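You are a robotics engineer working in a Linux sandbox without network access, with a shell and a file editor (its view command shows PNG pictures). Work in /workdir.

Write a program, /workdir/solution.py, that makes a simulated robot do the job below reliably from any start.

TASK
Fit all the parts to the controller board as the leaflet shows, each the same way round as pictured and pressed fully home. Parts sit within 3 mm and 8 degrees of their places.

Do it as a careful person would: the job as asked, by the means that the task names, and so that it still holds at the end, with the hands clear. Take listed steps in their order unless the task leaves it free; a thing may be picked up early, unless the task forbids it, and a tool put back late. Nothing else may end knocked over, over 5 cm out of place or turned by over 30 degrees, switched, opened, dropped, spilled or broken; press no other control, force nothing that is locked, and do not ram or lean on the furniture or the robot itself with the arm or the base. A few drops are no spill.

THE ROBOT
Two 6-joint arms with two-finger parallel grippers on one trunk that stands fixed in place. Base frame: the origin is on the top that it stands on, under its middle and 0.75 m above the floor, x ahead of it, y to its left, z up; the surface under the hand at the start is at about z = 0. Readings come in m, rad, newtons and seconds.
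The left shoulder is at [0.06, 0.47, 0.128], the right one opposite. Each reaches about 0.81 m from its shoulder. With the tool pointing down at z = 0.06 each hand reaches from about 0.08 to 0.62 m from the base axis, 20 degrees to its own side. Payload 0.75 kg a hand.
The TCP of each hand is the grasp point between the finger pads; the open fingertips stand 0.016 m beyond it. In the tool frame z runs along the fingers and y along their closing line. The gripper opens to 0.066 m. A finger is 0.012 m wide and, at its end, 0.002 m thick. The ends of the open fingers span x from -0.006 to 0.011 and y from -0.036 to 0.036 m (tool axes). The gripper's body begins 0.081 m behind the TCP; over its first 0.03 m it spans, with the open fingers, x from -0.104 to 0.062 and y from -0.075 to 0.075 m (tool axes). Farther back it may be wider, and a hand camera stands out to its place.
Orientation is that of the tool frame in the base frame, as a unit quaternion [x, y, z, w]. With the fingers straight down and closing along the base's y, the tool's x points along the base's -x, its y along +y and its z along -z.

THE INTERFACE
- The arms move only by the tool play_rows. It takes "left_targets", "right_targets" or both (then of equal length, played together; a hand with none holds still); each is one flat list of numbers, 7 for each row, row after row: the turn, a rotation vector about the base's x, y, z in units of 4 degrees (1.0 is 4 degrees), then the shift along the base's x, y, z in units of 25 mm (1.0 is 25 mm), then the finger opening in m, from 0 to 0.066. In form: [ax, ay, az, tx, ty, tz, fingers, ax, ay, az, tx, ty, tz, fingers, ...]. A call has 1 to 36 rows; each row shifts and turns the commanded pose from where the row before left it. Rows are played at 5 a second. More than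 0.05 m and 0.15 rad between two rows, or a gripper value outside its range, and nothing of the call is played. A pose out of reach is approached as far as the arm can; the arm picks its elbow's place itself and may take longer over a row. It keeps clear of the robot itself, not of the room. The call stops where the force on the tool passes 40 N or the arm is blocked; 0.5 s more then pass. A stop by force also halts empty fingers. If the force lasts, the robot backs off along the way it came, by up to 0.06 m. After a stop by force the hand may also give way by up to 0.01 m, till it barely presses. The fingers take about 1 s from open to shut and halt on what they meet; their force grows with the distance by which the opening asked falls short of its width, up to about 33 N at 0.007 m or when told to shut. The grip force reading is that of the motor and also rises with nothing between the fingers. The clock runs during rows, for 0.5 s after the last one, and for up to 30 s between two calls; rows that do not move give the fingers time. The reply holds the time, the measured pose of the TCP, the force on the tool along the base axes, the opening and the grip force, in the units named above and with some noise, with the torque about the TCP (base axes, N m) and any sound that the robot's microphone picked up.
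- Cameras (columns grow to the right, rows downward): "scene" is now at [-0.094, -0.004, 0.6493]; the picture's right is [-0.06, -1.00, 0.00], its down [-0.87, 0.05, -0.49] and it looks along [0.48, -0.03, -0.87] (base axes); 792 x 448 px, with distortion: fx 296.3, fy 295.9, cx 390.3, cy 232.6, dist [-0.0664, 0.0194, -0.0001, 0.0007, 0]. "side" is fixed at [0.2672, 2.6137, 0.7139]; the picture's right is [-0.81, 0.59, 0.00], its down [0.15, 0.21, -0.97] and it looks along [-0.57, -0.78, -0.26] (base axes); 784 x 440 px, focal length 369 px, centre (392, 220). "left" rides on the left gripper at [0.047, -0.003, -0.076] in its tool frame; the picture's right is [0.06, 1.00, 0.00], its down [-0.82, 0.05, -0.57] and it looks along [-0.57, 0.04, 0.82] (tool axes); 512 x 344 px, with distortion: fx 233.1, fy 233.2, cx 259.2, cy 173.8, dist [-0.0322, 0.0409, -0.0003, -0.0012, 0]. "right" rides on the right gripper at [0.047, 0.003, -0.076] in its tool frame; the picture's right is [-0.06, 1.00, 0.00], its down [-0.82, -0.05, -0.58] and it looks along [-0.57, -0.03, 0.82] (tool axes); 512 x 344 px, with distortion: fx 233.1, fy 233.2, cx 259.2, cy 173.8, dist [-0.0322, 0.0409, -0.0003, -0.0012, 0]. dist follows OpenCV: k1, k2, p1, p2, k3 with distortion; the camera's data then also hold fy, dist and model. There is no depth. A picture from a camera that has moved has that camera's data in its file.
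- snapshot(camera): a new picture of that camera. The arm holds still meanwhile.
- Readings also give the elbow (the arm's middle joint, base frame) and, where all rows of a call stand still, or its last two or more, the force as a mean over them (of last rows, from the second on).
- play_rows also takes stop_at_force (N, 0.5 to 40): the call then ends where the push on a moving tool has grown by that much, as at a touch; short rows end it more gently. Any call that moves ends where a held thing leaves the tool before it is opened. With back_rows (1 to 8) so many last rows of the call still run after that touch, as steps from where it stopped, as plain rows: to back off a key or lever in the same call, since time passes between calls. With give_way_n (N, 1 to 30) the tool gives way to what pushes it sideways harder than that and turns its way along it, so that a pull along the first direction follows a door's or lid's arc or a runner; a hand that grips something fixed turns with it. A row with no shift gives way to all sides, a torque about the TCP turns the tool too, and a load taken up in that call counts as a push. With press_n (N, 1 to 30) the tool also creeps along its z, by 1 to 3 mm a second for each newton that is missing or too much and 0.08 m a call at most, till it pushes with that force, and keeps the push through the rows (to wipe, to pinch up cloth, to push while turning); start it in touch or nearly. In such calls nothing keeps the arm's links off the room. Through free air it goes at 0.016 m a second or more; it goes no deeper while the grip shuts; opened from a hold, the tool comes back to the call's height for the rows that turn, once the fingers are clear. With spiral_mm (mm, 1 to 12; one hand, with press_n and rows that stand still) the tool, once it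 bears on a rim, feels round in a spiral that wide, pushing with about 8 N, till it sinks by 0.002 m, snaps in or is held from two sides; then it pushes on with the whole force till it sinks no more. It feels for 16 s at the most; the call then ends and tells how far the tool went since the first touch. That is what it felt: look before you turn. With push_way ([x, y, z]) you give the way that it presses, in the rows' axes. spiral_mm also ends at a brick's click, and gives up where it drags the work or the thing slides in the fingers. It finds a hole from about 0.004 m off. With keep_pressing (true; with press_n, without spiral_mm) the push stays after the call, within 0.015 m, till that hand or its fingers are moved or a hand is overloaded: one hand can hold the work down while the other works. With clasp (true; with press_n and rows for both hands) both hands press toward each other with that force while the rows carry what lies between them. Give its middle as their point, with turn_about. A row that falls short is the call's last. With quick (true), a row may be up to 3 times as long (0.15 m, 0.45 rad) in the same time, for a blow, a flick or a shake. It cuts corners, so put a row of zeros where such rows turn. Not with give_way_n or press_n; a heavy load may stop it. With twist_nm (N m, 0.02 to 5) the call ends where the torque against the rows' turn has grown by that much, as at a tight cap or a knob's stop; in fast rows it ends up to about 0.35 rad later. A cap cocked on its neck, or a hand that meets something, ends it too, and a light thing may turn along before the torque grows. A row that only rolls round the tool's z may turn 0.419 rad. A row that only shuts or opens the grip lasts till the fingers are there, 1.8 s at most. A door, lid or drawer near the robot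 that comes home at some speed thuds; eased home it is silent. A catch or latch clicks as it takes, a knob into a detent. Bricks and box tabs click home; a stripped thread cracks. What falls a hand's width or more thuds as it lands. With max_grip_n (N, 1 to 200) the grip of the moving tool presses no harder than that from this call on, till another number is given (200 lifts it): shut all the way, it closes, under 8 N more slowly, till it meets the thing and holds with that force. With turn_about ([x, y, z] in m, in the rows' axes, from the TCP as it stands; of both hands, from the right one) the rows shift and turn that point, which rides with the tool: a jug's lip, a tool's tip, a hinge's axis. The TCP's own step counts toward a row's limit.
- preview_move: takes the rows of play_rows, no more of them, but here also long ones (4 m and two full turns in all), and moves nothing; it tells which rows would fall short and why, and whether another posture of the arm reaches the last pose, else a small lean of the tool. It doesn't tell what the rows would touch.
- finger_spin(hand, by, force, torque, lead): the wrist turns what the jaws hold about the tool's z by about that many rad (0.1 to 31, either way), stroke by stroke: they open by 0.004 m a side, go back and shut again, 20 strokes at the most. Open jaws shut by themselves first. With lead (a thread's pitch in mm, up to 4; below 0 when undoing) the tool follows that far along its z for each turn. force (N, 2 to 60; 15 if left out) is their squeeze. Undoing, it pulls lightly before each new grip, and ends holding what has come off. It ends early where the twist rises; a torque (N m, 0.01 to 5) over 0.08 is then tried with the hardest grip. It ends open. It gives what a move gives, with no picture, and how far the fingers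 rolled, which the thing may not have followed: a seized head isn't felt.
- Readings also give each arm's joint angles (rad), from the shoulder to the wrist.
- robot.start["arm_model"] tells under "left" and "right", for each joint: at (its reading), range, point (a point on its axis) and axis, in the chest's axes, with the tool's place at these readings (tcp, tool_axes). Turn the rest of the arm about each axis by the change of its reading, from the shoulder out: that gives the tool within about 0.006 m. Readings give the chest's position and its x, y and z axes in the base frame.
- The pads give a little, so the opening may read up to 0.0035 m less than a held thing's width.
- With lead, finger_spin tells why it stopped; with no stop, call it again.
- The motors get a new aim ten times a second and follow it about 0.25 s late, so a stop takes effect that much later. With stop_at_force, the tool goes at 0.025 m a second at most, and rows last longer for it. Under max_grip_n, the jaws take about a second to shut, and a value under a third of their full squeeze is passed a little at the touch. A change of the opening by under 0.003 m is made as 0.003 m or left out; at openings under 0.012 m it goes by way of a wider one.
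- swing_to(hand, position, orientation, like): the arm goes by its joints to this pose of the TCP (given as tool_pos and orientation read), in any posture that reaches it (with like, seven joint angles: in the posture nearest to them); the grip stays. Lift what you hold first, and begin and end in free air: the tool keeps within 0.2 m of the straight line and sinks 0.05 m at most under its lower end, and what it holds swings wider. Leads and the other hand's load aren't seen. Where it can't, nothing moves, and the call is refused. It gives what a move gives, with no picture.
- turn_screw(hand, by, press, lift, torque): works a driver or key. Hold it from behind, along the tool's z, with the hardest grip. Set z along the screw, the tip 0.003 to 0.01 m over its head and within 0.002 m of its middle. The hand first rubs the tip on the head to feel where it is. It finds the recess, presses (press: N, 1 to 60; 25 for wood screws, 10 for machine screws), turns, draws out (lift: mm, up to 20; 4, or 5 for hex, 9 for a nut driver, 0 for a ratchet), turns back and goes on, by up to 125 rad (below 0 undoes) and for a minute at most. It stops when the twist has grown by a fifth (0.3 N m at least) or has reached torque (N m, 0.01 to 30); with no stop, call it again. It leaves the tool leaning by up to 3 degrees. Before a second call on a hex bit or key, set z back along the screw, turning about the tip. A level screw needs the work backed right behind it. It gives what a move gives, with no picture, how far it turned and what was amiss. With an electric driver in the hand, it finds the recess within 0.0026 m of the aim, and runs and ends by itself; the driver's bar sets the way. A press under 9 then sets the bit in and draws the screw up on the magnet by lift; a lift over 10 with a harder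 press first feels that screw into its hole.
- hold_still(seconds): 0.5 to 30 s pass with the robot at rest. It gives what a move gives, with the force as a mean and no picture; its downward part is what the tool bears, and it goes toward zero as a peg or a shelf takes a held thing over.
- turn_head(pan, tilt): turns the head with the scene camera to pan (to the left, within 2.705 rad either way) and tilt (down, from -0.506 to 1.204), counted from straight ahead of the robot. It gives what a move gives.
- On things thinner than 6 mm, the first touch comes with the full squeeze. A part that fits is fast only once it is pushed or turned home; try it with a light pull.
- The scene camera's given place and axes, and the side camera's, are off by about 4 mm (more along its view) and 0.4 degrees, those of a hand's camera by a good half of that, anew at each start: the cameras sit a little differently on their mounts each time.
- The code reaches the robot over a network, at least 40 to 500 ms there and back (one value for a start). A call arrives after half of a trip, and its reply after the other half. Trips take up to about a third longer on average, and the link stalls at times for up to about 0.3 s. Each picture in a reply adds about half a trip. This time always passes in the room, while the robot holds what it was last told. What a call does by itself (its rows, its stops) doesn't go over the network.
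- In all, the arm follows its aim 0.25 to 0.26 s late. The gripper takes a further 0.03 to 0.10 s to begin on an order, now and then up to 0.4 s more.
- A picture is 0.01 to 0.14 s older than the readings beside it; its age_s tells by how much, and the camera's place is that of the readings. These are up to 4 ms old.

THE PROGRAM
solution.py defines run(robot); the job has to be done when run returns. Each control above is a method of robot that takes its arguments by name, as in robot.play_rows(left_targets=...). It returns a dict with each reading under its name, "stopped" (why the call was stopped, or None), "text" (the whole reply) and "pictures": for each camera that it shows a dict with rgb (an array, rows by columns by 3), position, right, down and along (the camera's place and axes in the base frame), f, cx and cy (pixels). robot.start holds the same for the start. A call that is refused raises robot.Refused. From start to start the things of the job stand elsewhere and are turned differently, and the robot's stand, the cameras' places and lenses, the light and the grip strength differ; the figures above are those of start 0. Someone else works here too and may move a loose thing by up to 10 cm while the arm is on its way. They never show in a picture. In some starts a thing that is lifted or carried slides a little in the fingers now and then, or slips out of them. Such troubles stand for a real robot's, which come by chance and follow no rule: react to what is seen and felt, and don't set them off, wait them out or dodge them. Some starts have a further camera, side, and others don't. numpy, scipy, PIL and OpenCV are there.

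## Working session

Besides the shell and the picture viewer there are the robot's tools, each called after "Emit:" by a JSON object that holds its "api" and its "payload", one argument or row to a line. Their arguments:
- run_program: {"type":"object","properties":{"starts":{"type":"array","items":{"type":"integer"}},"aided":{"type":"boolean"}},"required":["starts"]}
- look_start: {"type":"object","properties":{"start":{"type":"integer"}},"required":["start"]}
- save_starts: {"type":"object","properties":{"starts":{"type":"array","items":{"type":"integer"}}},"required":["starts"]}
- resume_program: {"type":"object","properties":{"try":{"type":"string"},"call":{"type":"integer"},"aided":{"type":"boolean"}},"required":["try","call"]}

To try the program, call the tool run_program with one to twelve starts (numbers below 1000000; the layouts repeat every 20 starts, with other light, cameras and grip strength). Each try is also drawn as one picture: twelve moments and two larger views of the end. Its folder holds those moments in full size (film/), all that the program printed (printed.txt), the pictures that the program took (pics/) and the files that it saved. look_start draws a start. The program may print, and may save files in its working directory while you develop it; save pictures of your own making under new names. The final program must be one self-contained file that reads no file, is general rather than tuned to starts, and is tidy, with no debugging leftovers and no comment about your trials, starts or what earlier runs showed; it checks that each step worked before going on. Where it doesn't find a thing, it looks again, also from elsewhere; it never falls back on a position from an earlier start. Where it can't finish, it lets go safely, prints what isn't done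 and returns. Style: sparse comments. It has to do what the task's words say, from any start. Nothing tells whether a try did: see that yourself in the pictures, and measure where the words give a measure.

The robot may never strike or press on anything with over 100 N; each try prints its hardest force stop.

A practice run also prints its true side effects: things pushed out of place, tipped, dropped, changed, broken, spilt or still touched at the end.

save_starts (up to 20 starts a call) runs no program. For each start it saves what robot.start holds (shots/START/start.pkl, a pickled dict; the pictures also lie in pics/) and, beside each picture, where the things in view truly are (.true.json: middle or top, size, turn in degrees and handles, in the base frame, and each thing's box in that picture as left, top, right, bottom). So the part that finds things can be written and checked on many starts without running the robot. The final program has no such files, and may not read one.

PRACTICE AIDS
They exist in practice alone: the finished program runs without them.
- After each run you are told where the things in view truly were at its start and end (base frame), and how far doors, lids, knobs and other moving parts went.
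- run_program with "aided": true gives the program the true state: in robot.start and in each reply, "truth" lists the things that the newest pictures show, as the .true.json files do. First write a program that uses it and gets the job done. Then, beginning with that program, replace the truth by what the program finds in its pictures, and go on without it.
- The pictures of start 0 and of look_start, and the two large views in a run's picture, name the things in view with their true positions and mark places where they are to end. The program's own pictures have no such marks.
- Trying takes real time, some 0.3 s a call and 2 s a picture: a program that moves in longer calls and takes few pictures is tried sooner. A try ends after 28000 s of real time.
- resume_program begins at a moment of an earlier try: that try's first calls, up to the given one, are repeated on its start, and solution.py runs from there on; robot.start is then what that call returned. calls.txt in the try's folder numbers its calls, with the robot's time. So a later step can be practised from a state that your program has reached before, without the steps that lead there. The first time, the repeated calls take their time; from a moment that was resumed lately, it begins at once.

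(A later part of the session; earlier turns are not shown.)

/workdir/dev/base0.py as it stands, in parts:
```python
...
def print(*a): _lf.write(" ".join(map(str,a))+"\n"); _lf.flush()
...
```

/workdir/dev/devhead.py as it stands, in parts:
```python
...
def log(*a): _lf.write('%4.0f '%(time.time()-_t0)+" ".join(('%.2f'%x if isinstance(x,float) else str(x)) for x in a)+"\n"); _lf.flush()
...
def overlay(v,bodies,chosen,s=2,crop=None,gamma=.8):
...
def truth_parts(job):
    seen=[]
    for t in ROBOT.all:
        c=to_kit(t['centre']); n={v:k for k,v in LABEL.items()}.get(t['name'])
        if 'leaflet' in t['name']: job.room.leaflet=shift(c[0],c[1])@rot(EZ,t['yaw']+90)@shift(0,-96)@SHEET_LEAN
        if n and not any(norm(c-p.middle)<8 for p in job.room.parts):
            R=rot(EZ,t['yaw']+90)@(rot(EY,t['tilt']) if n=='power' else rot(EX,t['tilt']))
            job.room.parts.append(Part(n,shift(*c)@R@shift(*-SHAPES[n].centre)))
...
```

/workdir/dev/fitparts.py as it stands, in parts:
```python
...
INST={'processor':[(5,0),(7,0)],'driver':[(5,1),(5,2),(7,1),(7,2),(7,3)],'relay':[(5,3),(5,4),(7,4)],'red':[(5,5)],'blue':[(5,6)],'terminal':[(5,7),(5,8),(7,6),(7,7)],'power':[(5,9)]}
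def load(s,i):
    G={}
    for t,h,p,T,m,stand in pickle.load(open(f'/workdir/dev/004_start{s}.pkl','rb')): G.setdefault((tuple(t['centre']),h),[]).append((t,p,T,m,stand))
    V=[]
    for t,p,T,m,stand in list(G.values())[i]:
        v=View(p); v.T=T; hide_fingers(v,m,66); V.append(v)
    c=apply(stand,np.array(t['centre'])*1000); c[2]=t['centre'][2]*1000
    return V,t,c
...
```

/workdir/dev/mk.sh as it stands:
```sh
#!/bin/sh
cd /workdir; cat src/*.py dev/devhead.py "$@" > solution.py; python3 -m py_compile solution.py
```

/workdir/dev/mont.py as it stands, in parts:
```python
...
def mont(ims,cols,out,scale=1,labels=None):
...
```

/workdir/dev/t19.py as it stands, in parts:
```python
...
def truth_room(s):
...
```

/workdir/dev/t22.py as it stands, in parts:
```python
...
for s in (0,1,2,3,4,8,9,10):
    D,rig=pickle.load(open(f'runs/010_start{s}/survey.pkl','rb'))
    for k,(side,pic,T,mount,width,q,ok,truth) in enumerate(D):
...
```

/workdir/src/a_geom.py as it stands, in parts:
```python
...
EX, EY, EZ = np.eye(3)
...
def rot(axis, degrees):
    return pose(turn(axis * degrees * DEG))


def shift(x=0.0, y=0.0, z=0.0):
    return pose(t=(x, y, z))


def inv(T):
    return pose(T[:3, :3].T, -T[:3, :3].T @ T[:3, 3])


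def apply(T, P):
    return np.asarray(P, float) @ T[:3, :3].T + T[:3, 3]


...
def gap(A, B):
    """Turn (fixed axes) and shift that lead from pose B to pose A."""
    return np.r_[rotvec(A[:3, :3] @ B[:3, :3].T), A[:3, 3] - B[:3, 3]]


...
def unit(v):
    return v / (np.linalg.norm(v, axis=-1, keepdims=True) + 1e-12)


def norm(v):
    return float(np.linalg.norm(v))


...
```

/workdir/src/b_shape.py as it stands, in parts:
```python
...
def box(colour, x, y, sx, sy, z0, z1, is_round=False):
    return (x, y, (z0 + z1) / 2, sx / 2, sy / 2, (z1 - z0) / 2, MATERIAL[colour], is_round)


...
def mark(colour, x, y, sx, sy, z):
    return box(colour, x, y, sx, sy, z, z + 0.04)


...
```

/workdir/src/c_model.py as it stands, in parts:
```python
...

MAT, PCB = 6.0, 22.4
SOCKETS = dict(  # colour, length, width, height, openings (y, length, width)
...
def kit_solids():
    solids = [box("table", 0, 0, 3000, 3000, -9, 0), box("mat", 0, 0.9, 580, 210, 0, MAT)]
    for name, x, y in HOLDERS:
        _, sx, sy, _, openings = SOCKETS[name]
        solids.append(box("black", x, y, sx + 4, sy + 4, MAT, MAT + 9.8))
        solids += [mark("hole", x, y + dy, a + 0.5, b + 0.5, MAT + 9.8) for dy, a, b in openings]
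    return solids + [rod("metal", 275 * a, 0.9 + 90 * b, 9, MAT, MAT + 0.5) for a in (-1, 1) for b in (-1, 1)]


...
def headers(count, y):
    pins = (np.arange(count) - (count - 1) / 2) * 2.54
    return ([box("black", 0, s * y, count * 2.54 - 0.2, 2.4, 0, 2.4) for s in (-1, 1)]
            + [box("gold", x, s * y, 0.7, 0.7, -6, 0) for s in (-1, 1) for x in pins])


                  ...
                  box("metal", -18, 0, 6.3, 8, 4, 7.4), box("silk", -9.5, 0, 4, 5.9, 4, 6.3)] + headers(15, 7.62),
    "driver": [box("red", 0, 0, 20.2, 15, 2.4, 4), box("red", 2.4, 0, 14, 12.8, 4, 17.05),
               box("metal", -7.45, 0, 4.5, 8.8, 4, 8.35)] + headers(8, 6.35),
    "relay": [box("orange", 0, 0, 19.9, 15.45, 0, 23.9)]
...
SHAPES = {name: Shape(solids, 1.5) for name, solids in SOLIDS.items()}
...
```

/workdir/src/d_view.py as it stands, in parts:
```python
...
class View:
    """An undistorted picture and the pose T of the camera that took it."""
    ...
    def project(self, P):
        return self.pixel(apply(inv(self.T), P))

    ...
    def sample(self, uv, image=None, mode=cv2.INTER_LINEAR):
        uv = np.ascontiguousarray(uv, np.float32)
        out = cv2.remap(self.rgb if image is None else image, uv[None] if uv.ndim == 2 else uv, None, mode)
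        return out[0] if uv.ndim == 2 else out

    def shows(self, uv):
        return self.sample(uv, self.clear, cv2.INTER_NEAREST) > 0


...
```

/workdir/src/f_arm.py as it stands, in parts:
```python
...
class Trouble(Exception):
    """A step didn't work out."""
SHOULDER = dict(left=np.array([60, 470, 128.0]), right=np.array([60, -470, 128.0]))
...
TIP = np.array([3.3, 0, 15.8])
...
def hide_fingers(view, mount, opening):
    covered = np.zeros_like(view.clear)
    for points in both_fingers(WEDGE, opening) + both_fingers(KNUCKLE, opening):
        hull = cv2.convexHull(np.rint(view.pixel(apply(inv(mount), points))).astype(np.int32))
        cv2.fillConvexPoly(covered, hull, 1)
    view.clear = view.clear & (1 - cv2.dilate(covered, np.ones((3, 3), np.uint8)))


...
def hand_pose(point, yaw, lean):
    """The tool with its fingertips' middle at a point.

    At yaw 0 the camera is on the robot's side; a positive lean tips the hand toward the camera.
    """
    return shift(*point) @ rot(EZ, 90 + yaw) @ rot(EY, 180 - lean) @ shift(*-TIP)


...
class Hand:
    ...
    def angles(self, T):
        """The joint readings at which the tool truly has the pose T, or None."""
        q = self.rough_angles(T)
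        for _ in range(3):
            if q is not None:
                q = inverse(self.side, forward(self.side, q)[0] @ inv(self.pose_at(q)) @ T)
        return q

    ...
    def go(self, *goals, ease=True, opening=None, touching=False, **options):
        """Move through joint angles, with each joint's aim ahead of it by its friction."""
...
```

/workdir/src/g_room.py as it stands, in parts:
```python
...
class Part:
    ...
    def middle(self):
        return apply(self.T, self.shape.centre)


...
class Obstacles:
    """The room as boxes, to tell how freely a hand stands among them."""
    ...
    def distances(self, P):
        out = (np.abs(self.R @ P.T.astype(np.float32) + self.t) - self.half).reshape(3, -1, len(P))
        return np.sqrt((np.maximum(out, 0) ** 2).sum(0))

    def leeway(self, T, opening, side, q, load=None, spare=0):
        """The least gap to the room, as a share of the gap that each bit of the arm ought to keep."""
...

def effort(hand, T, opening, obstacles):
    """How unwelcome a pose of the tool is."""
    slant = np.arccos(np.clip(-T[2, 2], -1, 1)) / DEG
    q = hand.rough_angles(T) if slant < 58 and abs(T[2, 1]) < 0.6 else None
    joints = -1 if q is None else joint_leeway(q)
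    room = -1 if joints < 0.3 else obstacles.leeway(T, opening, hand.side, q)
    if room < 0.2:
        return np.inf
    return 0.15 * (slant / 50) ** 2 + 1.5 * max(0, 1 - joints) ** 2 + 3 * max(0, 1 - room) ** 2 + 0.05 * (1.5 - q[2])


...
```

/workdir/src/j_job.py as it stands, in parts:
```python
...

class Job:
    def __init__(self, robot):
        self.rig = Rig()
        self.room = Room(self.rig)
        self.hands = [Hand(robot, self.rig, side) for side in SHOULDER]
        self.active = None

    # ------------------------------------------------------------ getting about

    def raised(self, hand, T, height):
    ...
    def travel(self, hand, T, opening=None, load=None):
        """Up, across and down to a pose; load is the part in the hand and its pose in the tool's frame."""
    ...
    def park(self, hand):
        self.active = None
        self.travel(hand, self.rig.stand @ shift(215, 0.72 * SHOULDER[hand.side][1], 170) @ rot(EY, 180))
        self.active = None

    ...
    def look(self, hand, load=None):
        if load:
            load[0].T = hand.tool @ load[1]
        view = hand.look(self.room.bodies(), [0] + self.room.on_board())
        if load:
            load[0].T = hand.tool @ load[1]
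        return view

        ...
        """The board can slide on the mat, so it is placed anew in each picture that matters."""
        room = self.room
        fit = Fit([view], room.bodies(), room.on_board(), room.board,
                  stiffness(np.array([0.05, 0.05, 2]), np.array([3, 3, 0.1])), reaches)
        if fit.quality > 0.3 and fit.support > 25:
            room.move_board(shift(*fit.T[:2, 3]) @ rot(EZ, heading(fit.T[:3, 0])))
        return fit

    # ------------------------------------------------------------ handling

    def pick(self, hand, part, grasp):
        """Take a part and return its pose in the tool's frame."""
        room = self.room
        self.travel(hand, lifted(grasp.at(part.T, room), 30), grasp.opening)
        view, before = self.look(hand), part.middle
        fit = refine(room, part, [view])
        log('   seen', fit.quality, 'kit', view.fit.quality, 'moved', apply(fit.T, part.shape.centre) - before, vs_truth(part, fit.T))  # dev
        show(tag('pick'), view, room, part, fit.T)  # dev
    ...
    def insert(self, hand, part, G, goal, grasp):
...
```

View /workdir/v/a.png

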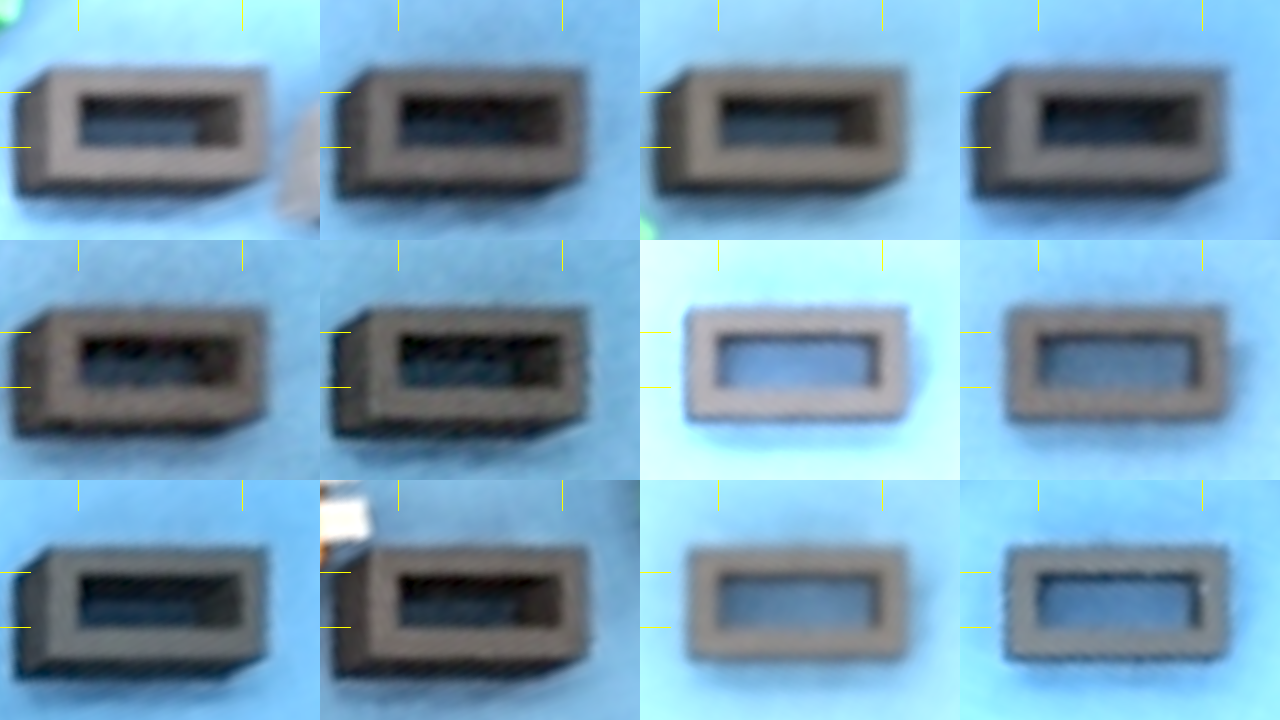

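```bash
cd /workdir && export OMP_NUM_THREADS=1 && cat > dev/t23.py <<'E'
import json,glob,numpy as np,collections
NAME={'processor module':'P','driver module':'D','plug-in relay':'R','blade fuse':'F','terminal plug':'T','power plug':'W','speed knob':'K'}
C=collections.defaultdict(collections.Counter); close=[]
for s in range(20):
    seen={}
    for f in glob.glob(f'/workdir/shots/{s}/pics/*.true.json'):
        t=json.load(open(f)); t=t if isinstance(t,list) else t['things']
        for x in t: seen[(x['name'],tuple(x['centre']))]=x
    k=np.array([x for x in seen.values() if x['name']=='controller kit board'][0]['centre'])*1000; L=[]
    for x in seen.values():
        if x['name'] in NAME:
            c=np.array([-(x['centre'][1]*1000-k[1]),x['centre'][0]*1000-k[0]+.9,x['centre'][2]*1000]); n=NAME[x['name']]; C[n][(round(x['tilt']),round(c[2]))]+=1; L.append((n,c))
    d=sorted((round(np.linalg.norm(a[1][:2]-b[1][:2])),a[0]+b[0]) for i,a in enumerate(L) for b in L[:i]); print(s,len(L),d[:2],end='; ')
print()
for n,c in C.items(): print(n,' '.join('%d/%d:%d'%(*k,v) for k,v in sorted(c.items())))
E
python3 dev/t23.py; cat dev/exp_survey.py; python3 - <<'E'
import pickle,cv2,sys
sys.path.insert(0,'/workdir/dev'); from mont import mont
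D,rig=pickle.load(open('/workdir/runs/010_start3/survey.pkl','rb'))
mont([d[1]['rgb'][::-1,::-1,::-1] for d in D],5,'/workdir/v/a.png',.7,range(20))
E
```

```text
0 13 [(46, 'TR'), (57, 'TT')]; 1 13 [(38, 'TR'), (40, 'FD')]; 2 13 [(38, 'FD'), (42, 'FP')]; 3 13 [(50, 'DP'), (51, 'WT')]; 4 12 [(49, 'DP'), (55, 'WT')]; 5 12 [(29, 'FD'), (46, 'TR')]; 6 12 [(42, 'TT'), (45, 'WT')]; 7 12 [(45, 'DP'), (54, 'TR')]; 8 13 [(43, 'FD'), (46, 'FD')]; 9 11 [(52, 'TD'), (55, 'TR')]; 10 12 [(44, 'FP'), (47, 'TR')]; 11 11 [(47, 'WT'), (63, 'TR')]; 12 13 [(40, 'DP'), (44, 'TT')]; 13 11 [(61, 'DP'), (73, 'TR')]; 14 12 [(30, 'FD'), (36, 'FD')]; 15 11 [(49, 'TR'), (54, 'WR')]; 16 13 [(62, 'WT'), (63, 'TT')]; 17 10 [(51, 'DD'), (56, 'WR')]; 18 13 [(36, 'DD'), (42, 'FD')]; 19 13 [(39, 'DD'), (40, 'TR')]; 
P 0/8:4 0/14:9 0/18:1 8/16:1 15/16:1 180/8:4
D 0/22:2 3/23:1 75/10:1 83/10:1 94/10:2 95/8:3 95/14:33 120/10:1 180/12:15
R 90/8:3 90/14:36
F 90/2:8 90/8:30 107/5:1
T 90/7:16 90/13:39 95/8:2
W 90/6:8 90/12:12
K 0/8:1 0/14:7 90/8:1
SURVEY=[((40,-10,190),0,-15),((50,30,120),35,-12),((60,-30,110),-50,10),((30,-120,90),15,25),((150,-60,110),-20,-20),((170,60,120),0,-15),((280,70,120),-15,-12),((290,-20,120),10,-20),((260,-110,100),45,5),((200,-30,100),-70,15)]
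def run(robot):
    robot=Spy(robot); rig=Rig(); H={s:Hand(robot,rig,s) for s in('left','right')}; out=[]
    park=lambda s: rig.stand@shift(200,340*s,170)@rot(EY,180)
    H['left'].go(park(1),step=45)
    for side,s in(('right',1),('left',-1)):
        h=H[side]
        for (x,y,z),yaw,lean in SURVEY:
            T=hand_pose((x*s,y,z),yaw*s,lean); q=h.angles(T)
            if q is None: log('unreachable',x,y,z); continue
            h.go(T,step=45); v=h.look(K0); log(side,'q %.2f sup %.0f'%(v.fit.quality,v.fit.support),v.located,h.drift*S6,'miss',gap(h.tool,T)*S6,q)
            out.append((side,robot.last['pictures'][side],v.T,h.mount,h.width,h.q,v.located,robot.now))
        if s==1: h.go(park(-1),step=45)
    pickle.dump((out,rig.__dict__),open('survey.pkl','wb'))
```

View /workdir/v/a.png

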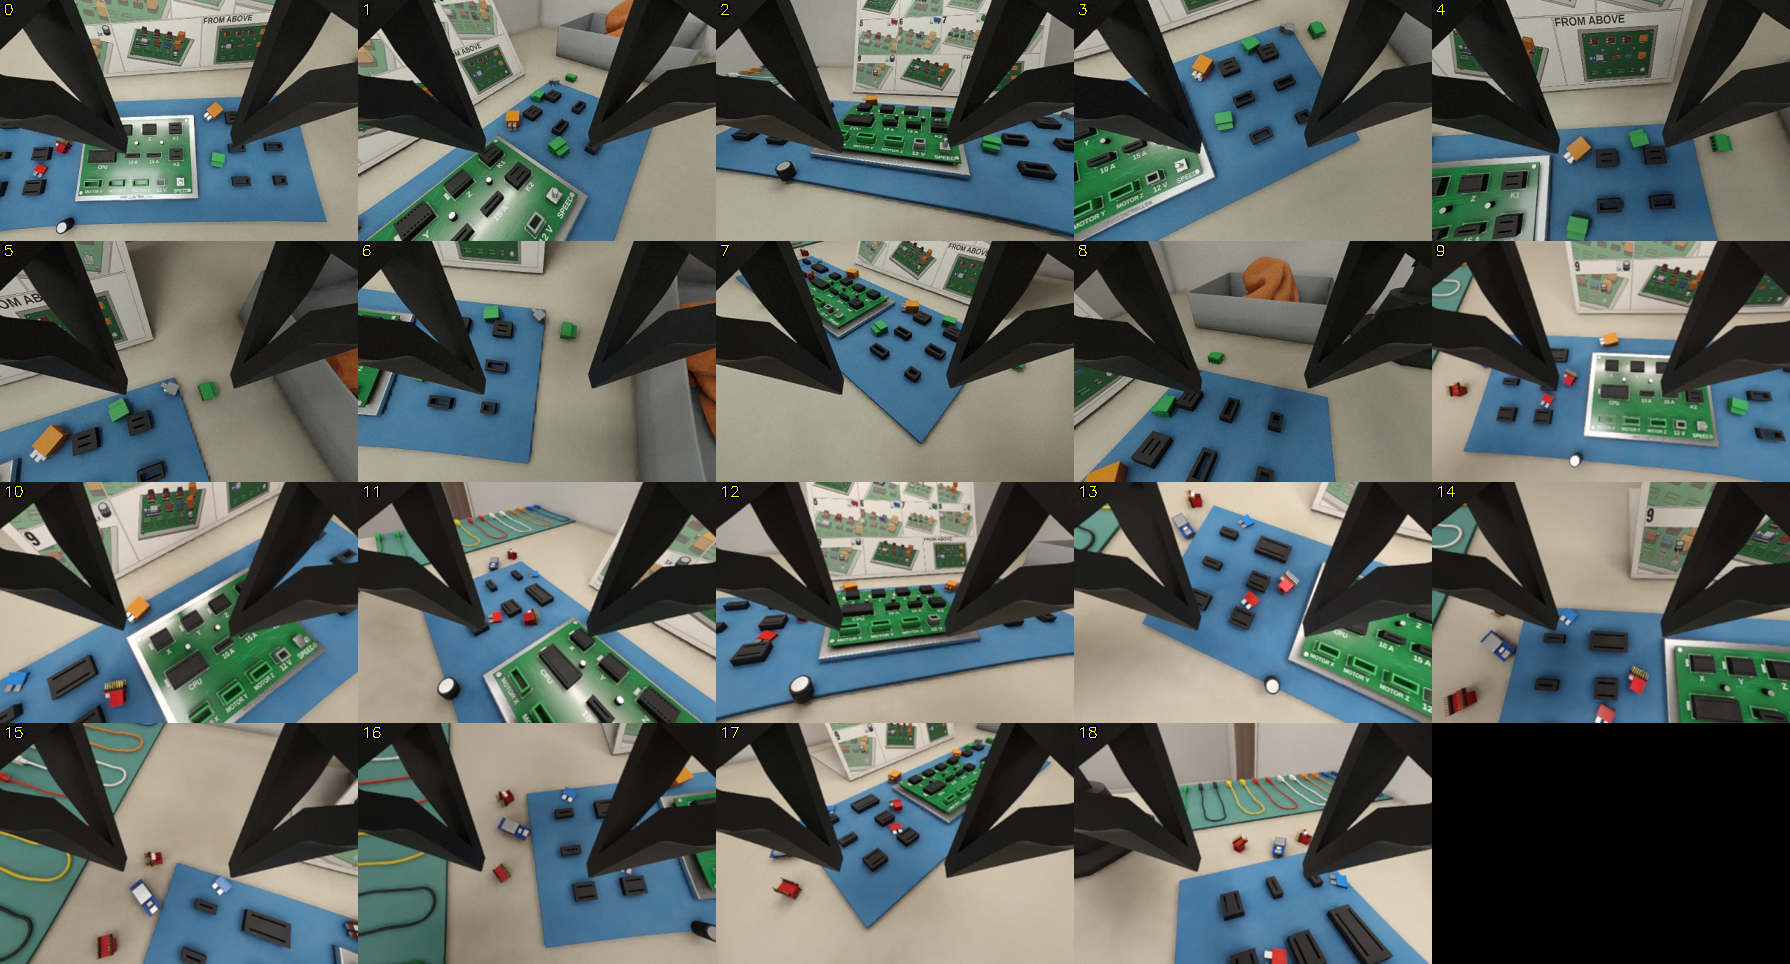

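```bash
cd /workdir && export OMP_NUM_THREADS=1 && sed -n 26,80p dev/fitparts.py; ls dev/*.pkl; cat dev/faces.py
```

```text
 'terminal':(plug('green',4,'pit'),dict(by=0,bl=21,bw=13.5,bz=14,pw=19.4,pt=5.8,pl=8,pitch=5.08,hy=0,hl=3,hw=4,st=.4,sd=3,sz=9.5),'by bl bw bz pw pt pl hy hl hw sd sz'),
 'power':(plug('grey',2,'shadow'),dict(by=0,bl=11,bw=13.5,bz=14,pw=9.3,pt=5.8,pl=8,pitch=5.08,hy=0,hl=3,hw=4,st=.4,sd=3,sz=9.5),'by bl bw bz pw pt pl hy hl hw sd sz')}
INST={'processor':[(5,0),(7,0)],'driver':[(5,1),(5,2),(7,1),(7,2),(7,3)],'relay':[(5,3),(5,4),(7,4)],'red':[(5,5)],'blue':[(5,6)],'terminal':[(5,7),(5,8),(7,6),(7,7)],'power':[(5,9)]}
def load(s,i):
    G={}
    for t,h,p,T,m,stand in pickle.load(open(f'/workdir/dev/004_start{s}.pkl','rb')): G.setdefault((tuple(t['centre']),h),[]).append((t,p,T,m,stand))
    V=[]
    for t,p,T,m,stand in list(G.values())[i]:
        v=View(p); v.T=T; hide_fingers(v,m,66); V.append(v)
    c=apply(stand,np.array(t['centre'])*1000); c[2]=t['centre'][2]*1000
    return V,t,c
def init(V,t,c,sh):
    best=None
    if t['tilt'] in(0,180): C=[rot(EZ,t['yaw']+90)@rot(EX,t['tilt'])]
    elif 'power' in t['name']: C=[rot(EZ,a)@rot(EY,s*90) for a in range(0,360,15) for s in(-1,1)]
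    else: C=[rot(EZ,t['yaw']+90)@rot(EX,s*t['tilt']) for s in(-1,1)]
    for R in C:
        T=shift(*c)@R; f=Fit(V[::(3 if len(C)>2 else 1)],[(KIT,np.eye(4)),(sh,T@shift(*-sh.centre))],[1],T,stiffness(4,2),(6,4,3,2))
        if best is None or f.support>best.support: best=f
    print(t['name'],'q %.2f'%best.quality,best.T[:3,3]-c); return best.T@shift(*-sh.centre)
def jointfit(I,make,p,free,sched=(4,3,3,2,2,2,2)):
    p0=dict(p); p=dict(p); like=Shape(make(p),1.2); n=len(free); N=n+6*len(I)
    for V,T in I:
        for v in V: v.T0=v.T; v.d=np.zeros(3)
    for it,reach in enumerate(sched):
        sh=Shape(make(p),1.2,like); dP=np.stack([Shape(make({**p,k:p[k]+.1}),1.2,like).points-sh.points for k in free],-1)*10
        H=np.eye(N)*1.; g=np.zeros(N); g[:n]=[p[k]-p0[k] for k in free]; back=[]; res=[]
        for j,(V,T) in enumerate(I):
            for v in V:
                E=Edges(v,[(KIT,np.eye(4)),(sh,T)],[1],learn=True)
                if E.count<10: continue
                tg,w=E.match(E.P,reach); r=np.sum(v.project(E.P)*E.normal,1)-tg; w=w*(E.index<len(sh.points))/(1+(r/(.3*reach))**2)**2; res.append(np.sqrt((w*r*r).sum()/w.sum()))
                s=E.slopes(E.P); B=np.zeros((E.count,N)); B[:,:n]=np.einsum('ni,nik->nk',s@T[:3,:3],dP[E.index.clip(0,len(dP)-1)]); B[:,n+6*j:n+6*j+6]=np.c_[np.cross(E.P-T[:3,3],s),s]
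                A=-s; AA=np.linalg.inv(A.T@(A*w[:,None])+np.eye(3)*2); AB=A.T@(B*w[:,None]); Ar=A.T@(w*r)+2*v.d
                H+=B.T@(B*w[:,None])-AB.T@AA@AB; g+=B.T@(w*r)-AB.T@AA@Ar; back.append((v,AA,AB,Ar))
        d=-np.linalg.solve(H,g)
        for k,x in zip(free,d): p[k]+=x
        for j,i in enumerate(I): i[1]=nudge(i[1],d[n+6*j:n+6*j+6])
        for v,AA,AB,Ar in back: v.d=v.d-AA@(Ar+AB@d); v.T=shift(*v.d)@v.T0
    print('res %.2f'%np.median(res),{k:round(float(x),2) for k,x in p.items()}); return p
if __name__=='__main__':
  ims=[]
  for name in sys.argv[1:]:
    make,p,free=MODELS[name]; sh=Shape(make(p),1.2); I=[]
    for s,i in INST[name]:
        V,t,c=load(s,i); I.append([V,init(V,t,c,sh)])
    p=jointfit(I,make,p,free.split()); sh=Shape(make(p),1.2); print('size',sh.size)
    for V,T in I:
        print(' low %.2f'%apply(T,sh.corners)[...,2].min(),'up',T[2,:3])
        for v in V[1::(2 if len(I)<3 else 4)][:6 if len(I)<3 else 3]: ims.append(overlay(v,[(KIT,np.eye(4)),(sh,T)],[1],3.2,(apply(T,sh.centre),100),gamma=.7))
    pickle.dump((p,[(T,[v.T for v in V]) for V,T in I]),open(f'dev/part_{name}.pkl','wb'))
  mont(ims,6,'v/a.png')
dev/004_start5.pkl
dev/004_start7.pkl
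dev/board.pkl
dev/finger.pkl
dev/part_blue.pkl
dev/part_driver.pkl
dev/part_power.pkl
dev/part_processor.pkl
dev/part_red.pkl
dev/part_relay.pkl
dev/part_terminal.pkl
dev/sfm1.pkl
dev/sfm2.pkl
dev/sfm3.pkl
exec(open('/workdir/dev/fitparts.py').read().split("if __name__")[0])
def face_images(name,I,res=8):
    sh=SHAPES[name]; out=[]
    lo,hi=sh.mid[0]-sh.half[0],sh.mid[0]+sh.half[0]; hi[2]=sh.high[2]
    for f,(n,u,v) in enumerate([(EZ,EX,EY),(-EY,EX,EZ),(EY,-EX,EZ),(EX,EY,EZ),(-EX,-EY,EZ)]):
        c=(lo+hi)/2+n*(hi-lo)/2; a,b=np.meshgrid(np.arange(-14,14,1/res),np.arange(14,-14,-1/res)); P=c+a[...,None]*u+b[...,None]*v
        best=[]
        for V,T in I:
            for w in V:
                d=apply(inv(T),w.T[:3,3])-c; s=unit(d)@n
                if s>.4: best.append((s/norm(d),w.sample(w.project(apply(T,P)),mode=cv2.INTER_CUBIC)))
        best.sort(key=lambda x:-x[0]); im=np.mean([b[1] for b in best[:3]],0) if best else np.zeros(P.shape)
        out.append(im.clip(0,255).astype(np.uint8)[...,::-1])
    return out
ims=[];lab=[]
for key,name in(('relay','relay'),('red','red fuse'),('blue','blue fuse'),('terminal','terminal'),('power','power')):
    p,poses=pickle.load(open(f'dev/part_{key}.pkl','rb')); I=[]
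    for (s,i),(T,Ts) in zip(INST[key],poses):
        V,t,c=load(s,i)
        for v,t_ in zip(V,Ts): v.T=t_
        I.append((V,T)); print(name,T[2,:3],heading(T[:3,0]),t['yaw']+90)
    ims+=face_images(name,I); lab+=[name+' '+x for x in('top','-Y','+Y','+X','-X')]
mont(ims,5,'v/a.png',1,lab)
```

```bash
cd /workdir && export OMP_NUM_THREADS=1 && cat > dev/t24.py <<'E'
exec(open('/workdir/dev/fitparts.py').read().split("if __name__")[0])
ims=[]
for key,name,ks in(('driver','driver',None),('power','power',None)):
    p,poses=pickle.load(open(f'dev/part_{key}.pkl','rb')); L=[]
    for (s,i),(T,Ts) in zip(INST[key],poses):
        V,t,c=load(s,i)
        for v,t_ in zip(V,Ts): v.T=t_; L.append((v,T))
    dirs=[(1,0,.2),(-1,0,.2),(0,0,1),(0,1,.3),(-.6,.6,.5),(.6,.6,.5),(0,0,-1),(-.6,.6,-.5)] if key=='driver' else [(.5,-1,0),(.5,1,0),(-.5,-1,0),(-.5,1,0)]
    for d in dirs:
        v,T=max(L,key=lambda a:unit(apply(inv(a[1]),a[0].T[:3,3]))@unit(np.array(d)))
        ims.append(overlay(v,[],[],5,(apply(T,SHAPES[name].centre),64),gamma=.7)); print(name,apply(inv(T),v.T[:3,3]).round())
for f in ['023_start0/pics/013_right.png','023_start0/pics/022_right.png']: pass
mont(ims,4,'v/a.png')
E
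python3 dev/t24.py; ls runs/023_start0/dbg runs/021_start8/dbg | tr '\n' ' '
```

```text
driver [108.  81.  14.]
driver [-84.  87.  57.]
driver [-34.  88.  92.]
driver [ -9. 134.  26.]
driver [-84.  87.  57.]
driver [75. 87. 65.]
driver [  -8.   -9. -147.]
driver [-72.  79. -80.]
power [ -97. -114.  -13.]
power [-100.  109.  -16.]
power [ -97. -114.  -13.]
power [-100.  109.  -16.]
runs/021_start8/dbg: 013_pick.jpg 020_hand.jpg 025_put.jpg 027_pick.jpg 033_hand.jpg 038_put.jpg 040_pick.jpg 047_hand.jpg 063_rel.jpg 065_pick.jpg 072_hand.jpg 079_put.jpg 081_pick.jpg 089_hand.jpg 105_rel.jpg 108_pick.jpg 117_hand.jpg  runs/023_start0/dbg: 013_pick.jpg 022_hand.jpg 025_touch.jpg 032_rel.jpg 034_pick.jpg 040_hand.jpg 045_put.jpg 047_pick.jpg 053_hand.jpg 058_put.jpg 060_pick.jpg 068_hand.jpg 071_touch.jpg 079_rel.jpg 081_pick.jpg 088_hand.jpg 093_put.jpg 096_pick.jpg 102_hand.jpg 107_put.jpg 109_pick.jpg 116_hand.jpg 119_touch.jpg 126_rel.jpg 
```

View /workdir/v/a.png

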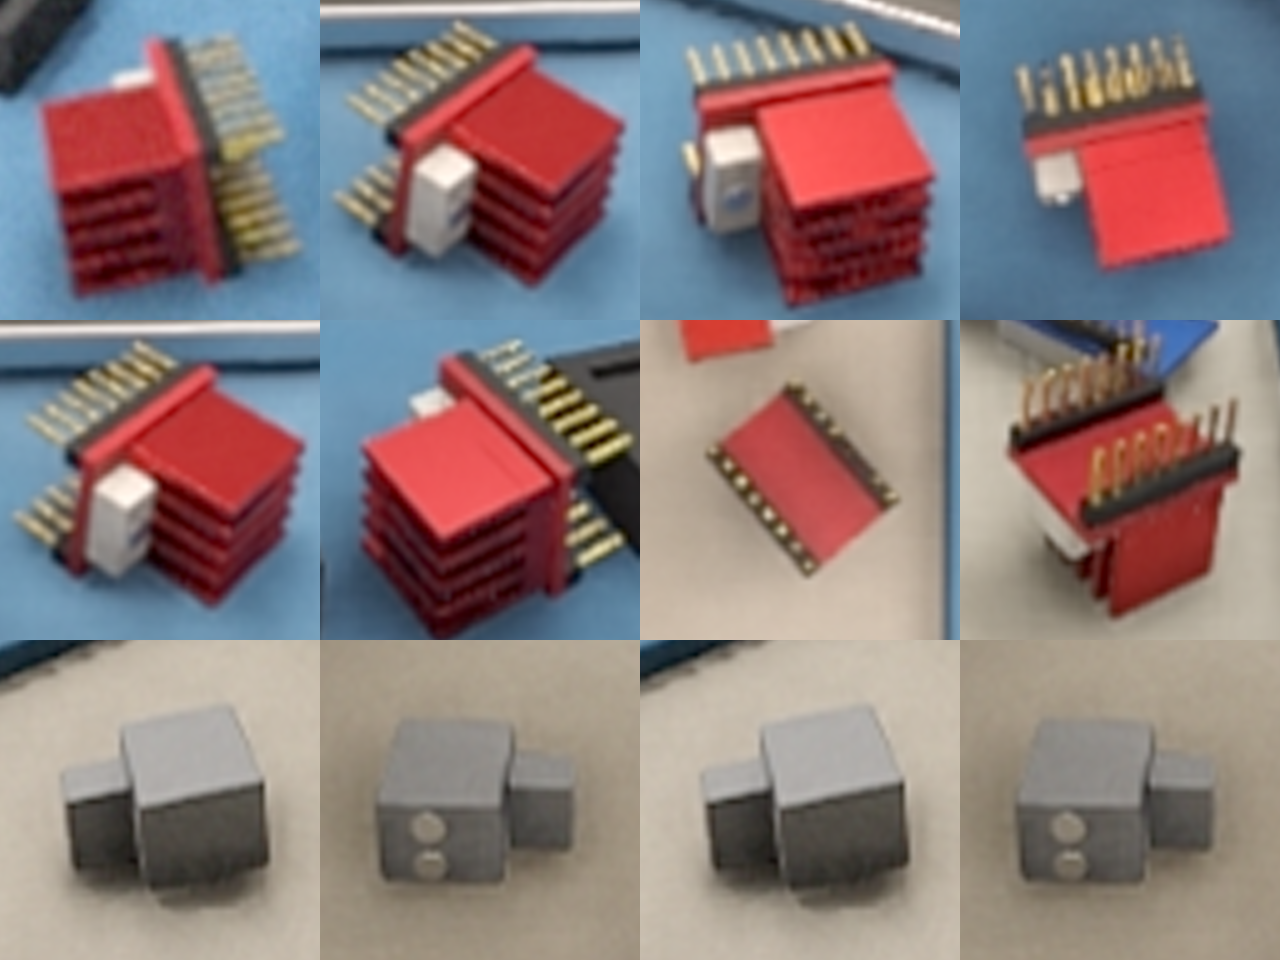

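```bash
cd /workdir && export OMP_NUM_THREADS=1 && cat > dev/t25.py <<'E'
exec(open('/workdir/dev/t19.py').read().split("if __name__")[0])
ims=[]
for s in (3,4,0):
    D,rig=pickle.load(open(f'runs/010_start{s}/survey.pkl','rb')); _,room=truth_room(s); V=[]
    for side,pic,T,mount,width,q,ok,truth in D:
        v=View(pic); v.T=T; hide_fingers(v,mount,width); V.append(v)
    a,b=np.meshgrid(np.arange(-240,240,1.),np.arange(320,-30,-1.)); P=apply(room.leaflet,np.stack([a,0*a,b],-1)); S=[]
    for v in V:
        uv=v.project(P); ok=v.shows(uv)&(apply(inv(v.T),P)[...,2]>30); im=v.sample(uv); im[~ok]=np.nan; S.append(im)
    ims.append(np.nan_to_num(np.nanmedian(S,0)).astype(np.uint8)[...,::-1])
    X,Y=np.meshgrid(np.arange(-480,480,2.),np.arange(250,-250,-2.)); P=np.stack([X,Y,0*X+5],-1); S=[]; n=0
    for v in V:
        uv=v.project(P); d=apply(inv(v.T),P)[...,2]; ok=v.shows(uv)&(d>30); im=v.sample(uv); im[~ok]=np.nan; S.append(im)
        n=n+(ok&(d<290)&(unit(v.T[:3,3]-P)[...,2]>.6))
    ims.append(np.vstack([np.nan_to_num(np.nanmedian(S,0)).astype(np.uint8)[...,::-1],cv2.resize(np.repeat((n.clip(0,4)*60).astype(np.uint8)[...,None],3,2),(480,250))]))
mont(ims[::2]+ims[1::2],3,'v/a.png')
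E
cd dev && cd .. && PYTHONPATH=dev python3 -W ignore dev/t25.py
```

```text
Traceback (most recent call last):
  File "/workdir/dev/t25.py", line 1, in <module>
    exec(open('/workdir/dev/t19.py').read().split("if __name__")[0])
    ~~~~^^^^^^^^^^^^^^^^^^^^^^^^^^^^^^^^^^^^^^^^^^^^^^^^^^^^^^^^^^^^
  File "<string>", line 1, in <module>
  File "/workdir/dev/lib.py", line 2, in <module>
    for f in sorted(glob.glob('/workdir/src/*.py')): exec(compile(open(f).read(),f,'exec'))
                                                     ~~~~^^^^^^^^^^^^^^^^^^^^^^^^^^^^^^^^^^
  File "/workdir/src/a_geom.py", line 1, in <module>
    import cv2
ModuleNotFoundError: No module named 'cv2'
```

View /workdir/v/a.png

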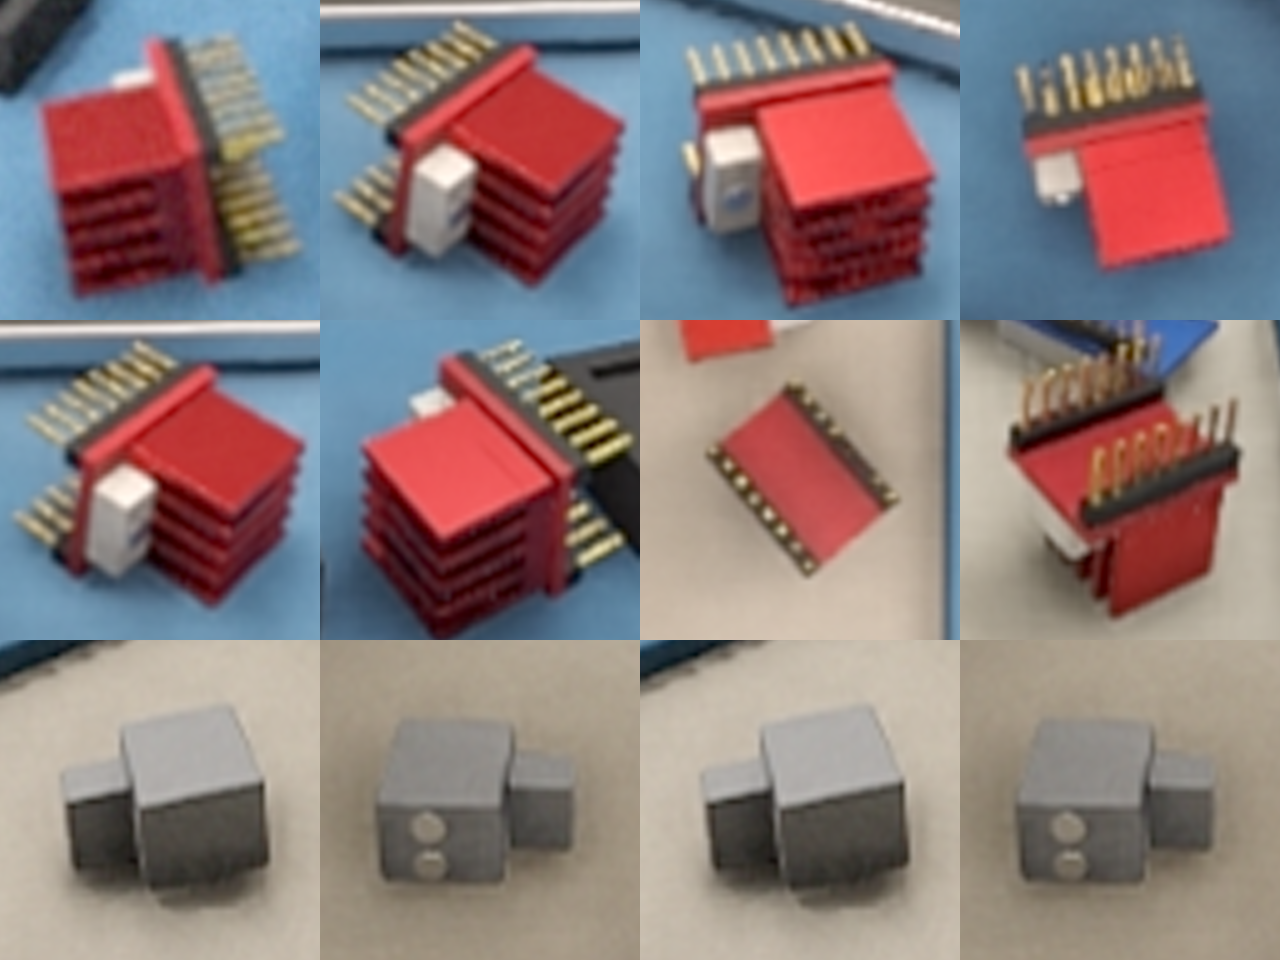

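```bash
cd /workdir && export OMP_NUM_THREADS=1 && python3 -W ignore dev/t25.py && python3 -c "
import cv2; a=cv2.imread('v/a.png'); import numpy as np; cv2.imwrite('v/b.png',np.vstack([a[:350],a[500:]]))"
```

```text
(no output)
```

View /workdir/v/b.png

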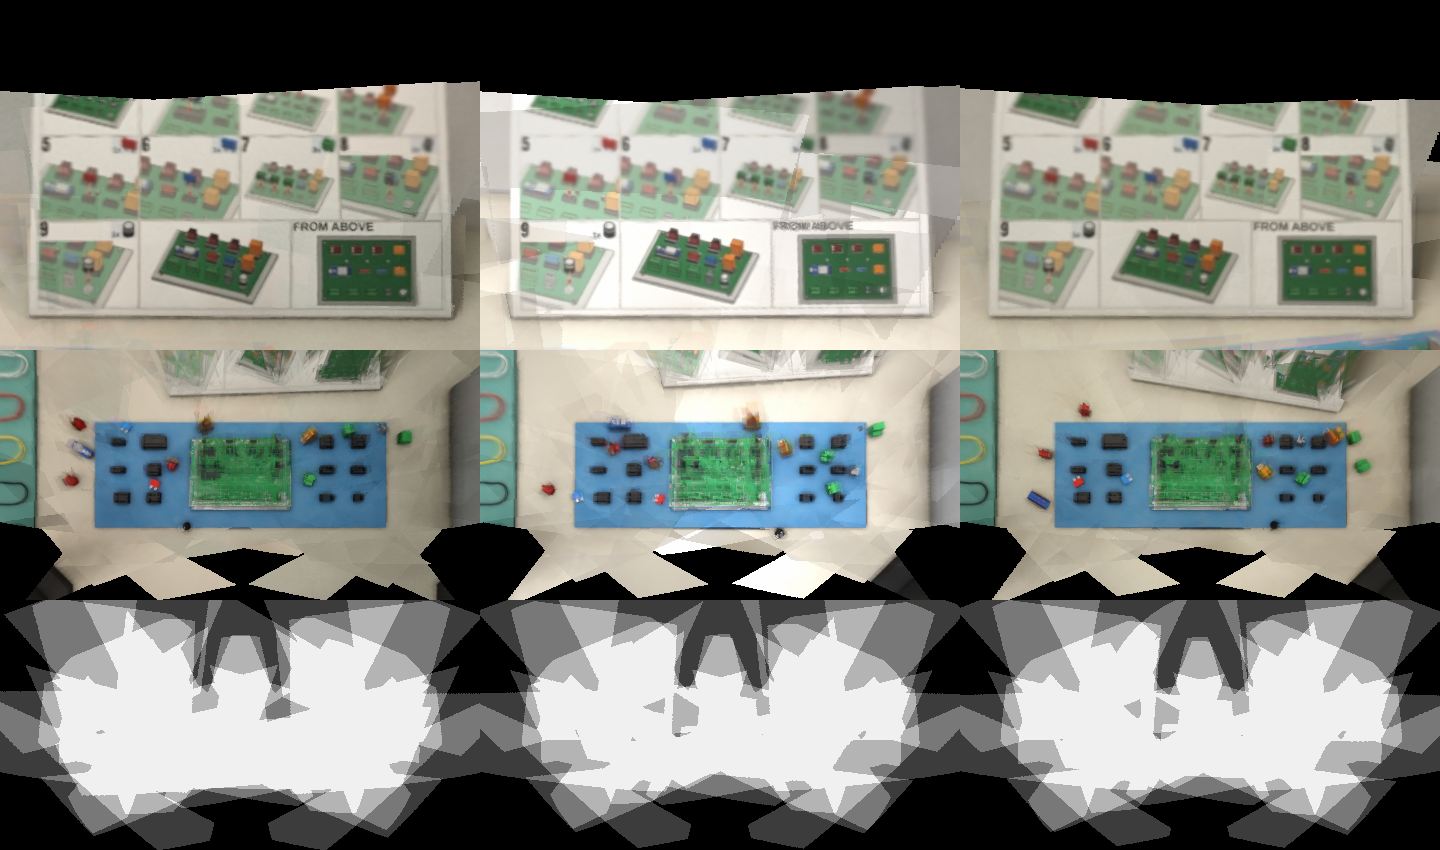

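```bash
cd /workdir && export OMP_NUM_THREADS=1 && python3 - <<'E'
s=open('src/c_model.py').read()
s=s.replace('''        solids.append(box("black", x, y, sx + 4, sy + 4, MAT, MAT + 9.8))
        solids += [mark("hole", x, y + dy, a + 0.5, b + 0.5, MAT + 9.8) for dy, a, b in openings]
''','''        if name in ("terminal", "power"):
            _, a, b = openings[0]
            solids += [box("black", x + s * (a / 2 + 1.9), y, 3.8, b, MAT, RIM) for s in (-1, 1)]
            solids += [box("black", x, y + s * (b / 2 + 1.9), a + 7.6, 3.8, MAT, RIM) for s in (-1, 1)]
        else:
            solids.append(box("black", x, y, sx + 4, sy + 4, MAT, RIM))
            solids += [mark("hole", x, y + dy, a + 0.5, b + 0.5, RIM) for dy, a, b in openings]
''').replace("MAT, PCB = 6.0, 22.4","MAT, RIM, PCB = 6.0, 15.8, 22.4")
s=s.replace('''box("red", 2.4, 0, 14, 12.8, 4, 17.05),
               box("metal", -7.45, 0, 4.5, 8.8, 4, 8.35)] + headers(8, 6.35),''','''box("red", 2.4, 0, 14, 12.8, 4, 7),
               box("metal", -7.45, 0, 4.5, 8.8, 4, 8.35)] + headers(8, 6.35)
    + [box("red", 2.4, 2.9 * k, 14, 1.2, 7, 17.05) for k in range(-2, 3)],''')
open('src/c_model.py','w').write(s)
s=open('src/j_job.py').read()
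s=s.replace('''class Job:''','''SURVEY = [  # fingertips, yaw and lean for the right hand; the left one mirrors them
    ((40, -10, 190), 0, -15), ((50, 30, 120), 35, -12), ((70, 65, 130), -5, -15), ((60, -30, 110), -50, 10),
    ((30, -120, 90), 15, 25), ((150, -60, 110), -20, -20), ((170, 60, 120), 0, -15), ((280, 70, 120), -15, -12),
    ((290, -20, 120), 10, -20), ((260, -110, 100), 45, 5), ((200, -30, 100), -70, 15)]


class Job:''')
s=s.replace('''    # ------------------------------------------------------------ handling
''','''    def sweep(self):
        """Pictures of the whole table from both hands, which also teach the arms' errors."""
        views = []
        self.park(self.hands[0])
        for hand, s in zip(self.hands[::-1], (1, -1)):
            for (x, y, z), yaw, lean in SURVEY:
                q = hand.angles(hand_pose((s * x, y, z), s * yaw, lean))
                if q is not None:
                    hand.go(q, ease=False)
                    views.append(self.look(hand))
            if s == 1:
                self.park(hand)
        self.active = hand
        return [view for view in views if view.located]

    def peer(self, spot, views, part=None):
        """A close picture of a spot, from another side than the views so far."""
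        obstacles, options = Obstacles(self.room, part), []
        taken = [unit((view.T[:3, 3] - spot) * (1, 1, 0)) for view in views]
        for hand in self.hands:
            for yaw in range(-180, 180, 30):
                for lean, away, worse in ((25, 42, 0), (8, 48, 0.25), (25, 70, 0.3), (0, 85, 0.6)):
                    T = hand_pose(spot, yaw, lean) @ shift(z=-away)
                    sight = apply(T, hand.mount[:3, 3]) - spot
                    alike = [unit(sight * (1, 1, 0)) @ way for way in taken]
                    cost = worse + sum(0.8 * max(0, a) ** 2 + 0.1 * a * a for a in alike) + 0.3 * (hand is not self.active)
                    cost += 1.0 * (obstacles.distances(spot + np.arange(6, 90, 3)[:, None] * unit(sight))[2:].min() < 2)
                    cost += 0.03 * norm(gap(T, hand.tool)[:3])
                    options.append((cost + effort(hand, T, 66, obstacles, 8), hand, T))
        cost, hand, T = min(options, key=lambda option: option[0])
        if cost == np.inf:
            raise Trouble("can't be seen")
        self.travel(hand, T, 66)
        return self.look(hand)

    # ------------------------------------------------------------ handling
''')
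s=s.replace('''        self.active = None
        self.travel(hand, self.rig.stand @ shift(215, 0.72 * SHOULDER[hand.side][1], 170) @ rot(EY, 180))
        self.active = None
''','''        T = self.rig.stand @ shift(215, 0.72 * SHOULDER[hand.side][1], 170) @ rot(EY, 180)
        self.active = None
        if apply(hand.tool, TIP)[2] > 170:
            hand.go(hand.angles(T), ease=False)
        else:
            self.travel(hand, T)
        self.active = None
''')
open('src/j_job.py','w').write(s)
s=open('src/g_room.py').read()
s=s.replace("def effort(hand, T, opening, obstacles):","def effort(hand, T, opening, obstacles, spare=0):").replace("obstacles.leeway(T, opening, hand.side, q)","obstacles.leeway(T, opening, hand.side, q, None, spare)")
open('src/g_room.py','w').write(s)
s=open('dev/devhead.py').read()
s=s.replace("R=rot(EZ,t['yaw']+90)@(rot(EY,t['tilt']) if n=='power' else rot(EX,t['tilt']))","R=rot(EZ,t['yaw']+90)@rot(EX,t['tilt'])")
open('dev/devhead.py','w').write(s)
E
cat > dev/exp_f.py <<'E'
def main(robot):
    job=Job(robot); out=[]; look=job.look
    def spy(hand,load=None):
        v=look(hand,load); out.append(dict(side=hand.side,pic=robot.last['pictures'][hand.side],T=v.T,mount=hand.mount,width=hand.width,q=hand.q,ok=v.located,quality=v.fit.quality,spot=spot)); return v
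    job.look=spy; spot=None; V=job.sweep(); truth_parts(job); log(len(V),'views',len(job.room.parts),'parts')
    for part in sorted(job.room.parts,key=lambda p:p.middle[0]):
        V=[]; spot=part.middle
        try:
            for i in range(2): V.append(job.peer(spot,V,part))
        except Trouble as e: log('TROUBLE',e)
        log(part.name,spot,[(v.located,round(v.fit.quality,2),(v.T[:3,3]-spot).round()) for v in V])
    pickle.dump((out,job.rig.__dict__,[(p.name,p.T) for p in job.room.parts],job.room.leaflet),open('data.pkl','wb'))
E
dev/mk.sh dev/exp_f.py; python3 - <<'E'
import json,glob
for s in range(20):
    seen={}
    for f in glob.glob(f'/workdir/shots/{s}/pics/*.true.json'):
        t=json.load(open(f)); t=t if isinstance(t,list) else t['things']
        for x in t: seen[(x['name'],tuple(x['centre']))]=x
    print(s,[(x['name'][:4],x['tilt']) for x in seen.values() if any(k in x['name'] for k in('module','plug','fuse','knob')) and (x['tilt'] not in(0,90,180,94,95) or ('term' in x['name'] and x['tilt']!=90) or ('proc' in x['name'] and (x['tilt']==180 or x['centre'][2]>.015)) or ('driver' in x['name'] and x['tilt']==0) or ('knob' in x['name'] and x['tilt']))],end='; ')
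E
```

```text
0 [('proc', 180)]; 1 [('blad', 107)]; 2 []; 3 []; 4 []; 5 []; 6 [('driv', 75), ('term', 95)]; 7 [('proc', 180)]; 8 [('driv', 83)]; 9 [('proc', 8)]; 10 [('driv', 0)]; 11 []; 12 [('proc', 0)]; 13 []; 14 [('proc', 180), ('term', 95)]; 15 [('driv', 3)]; 16 [('proc', 180)]; 17 [('proc', 15), ('driv', 120)]; 18 [('driv', 0)]; 19 [('spee', 90)]; 
```

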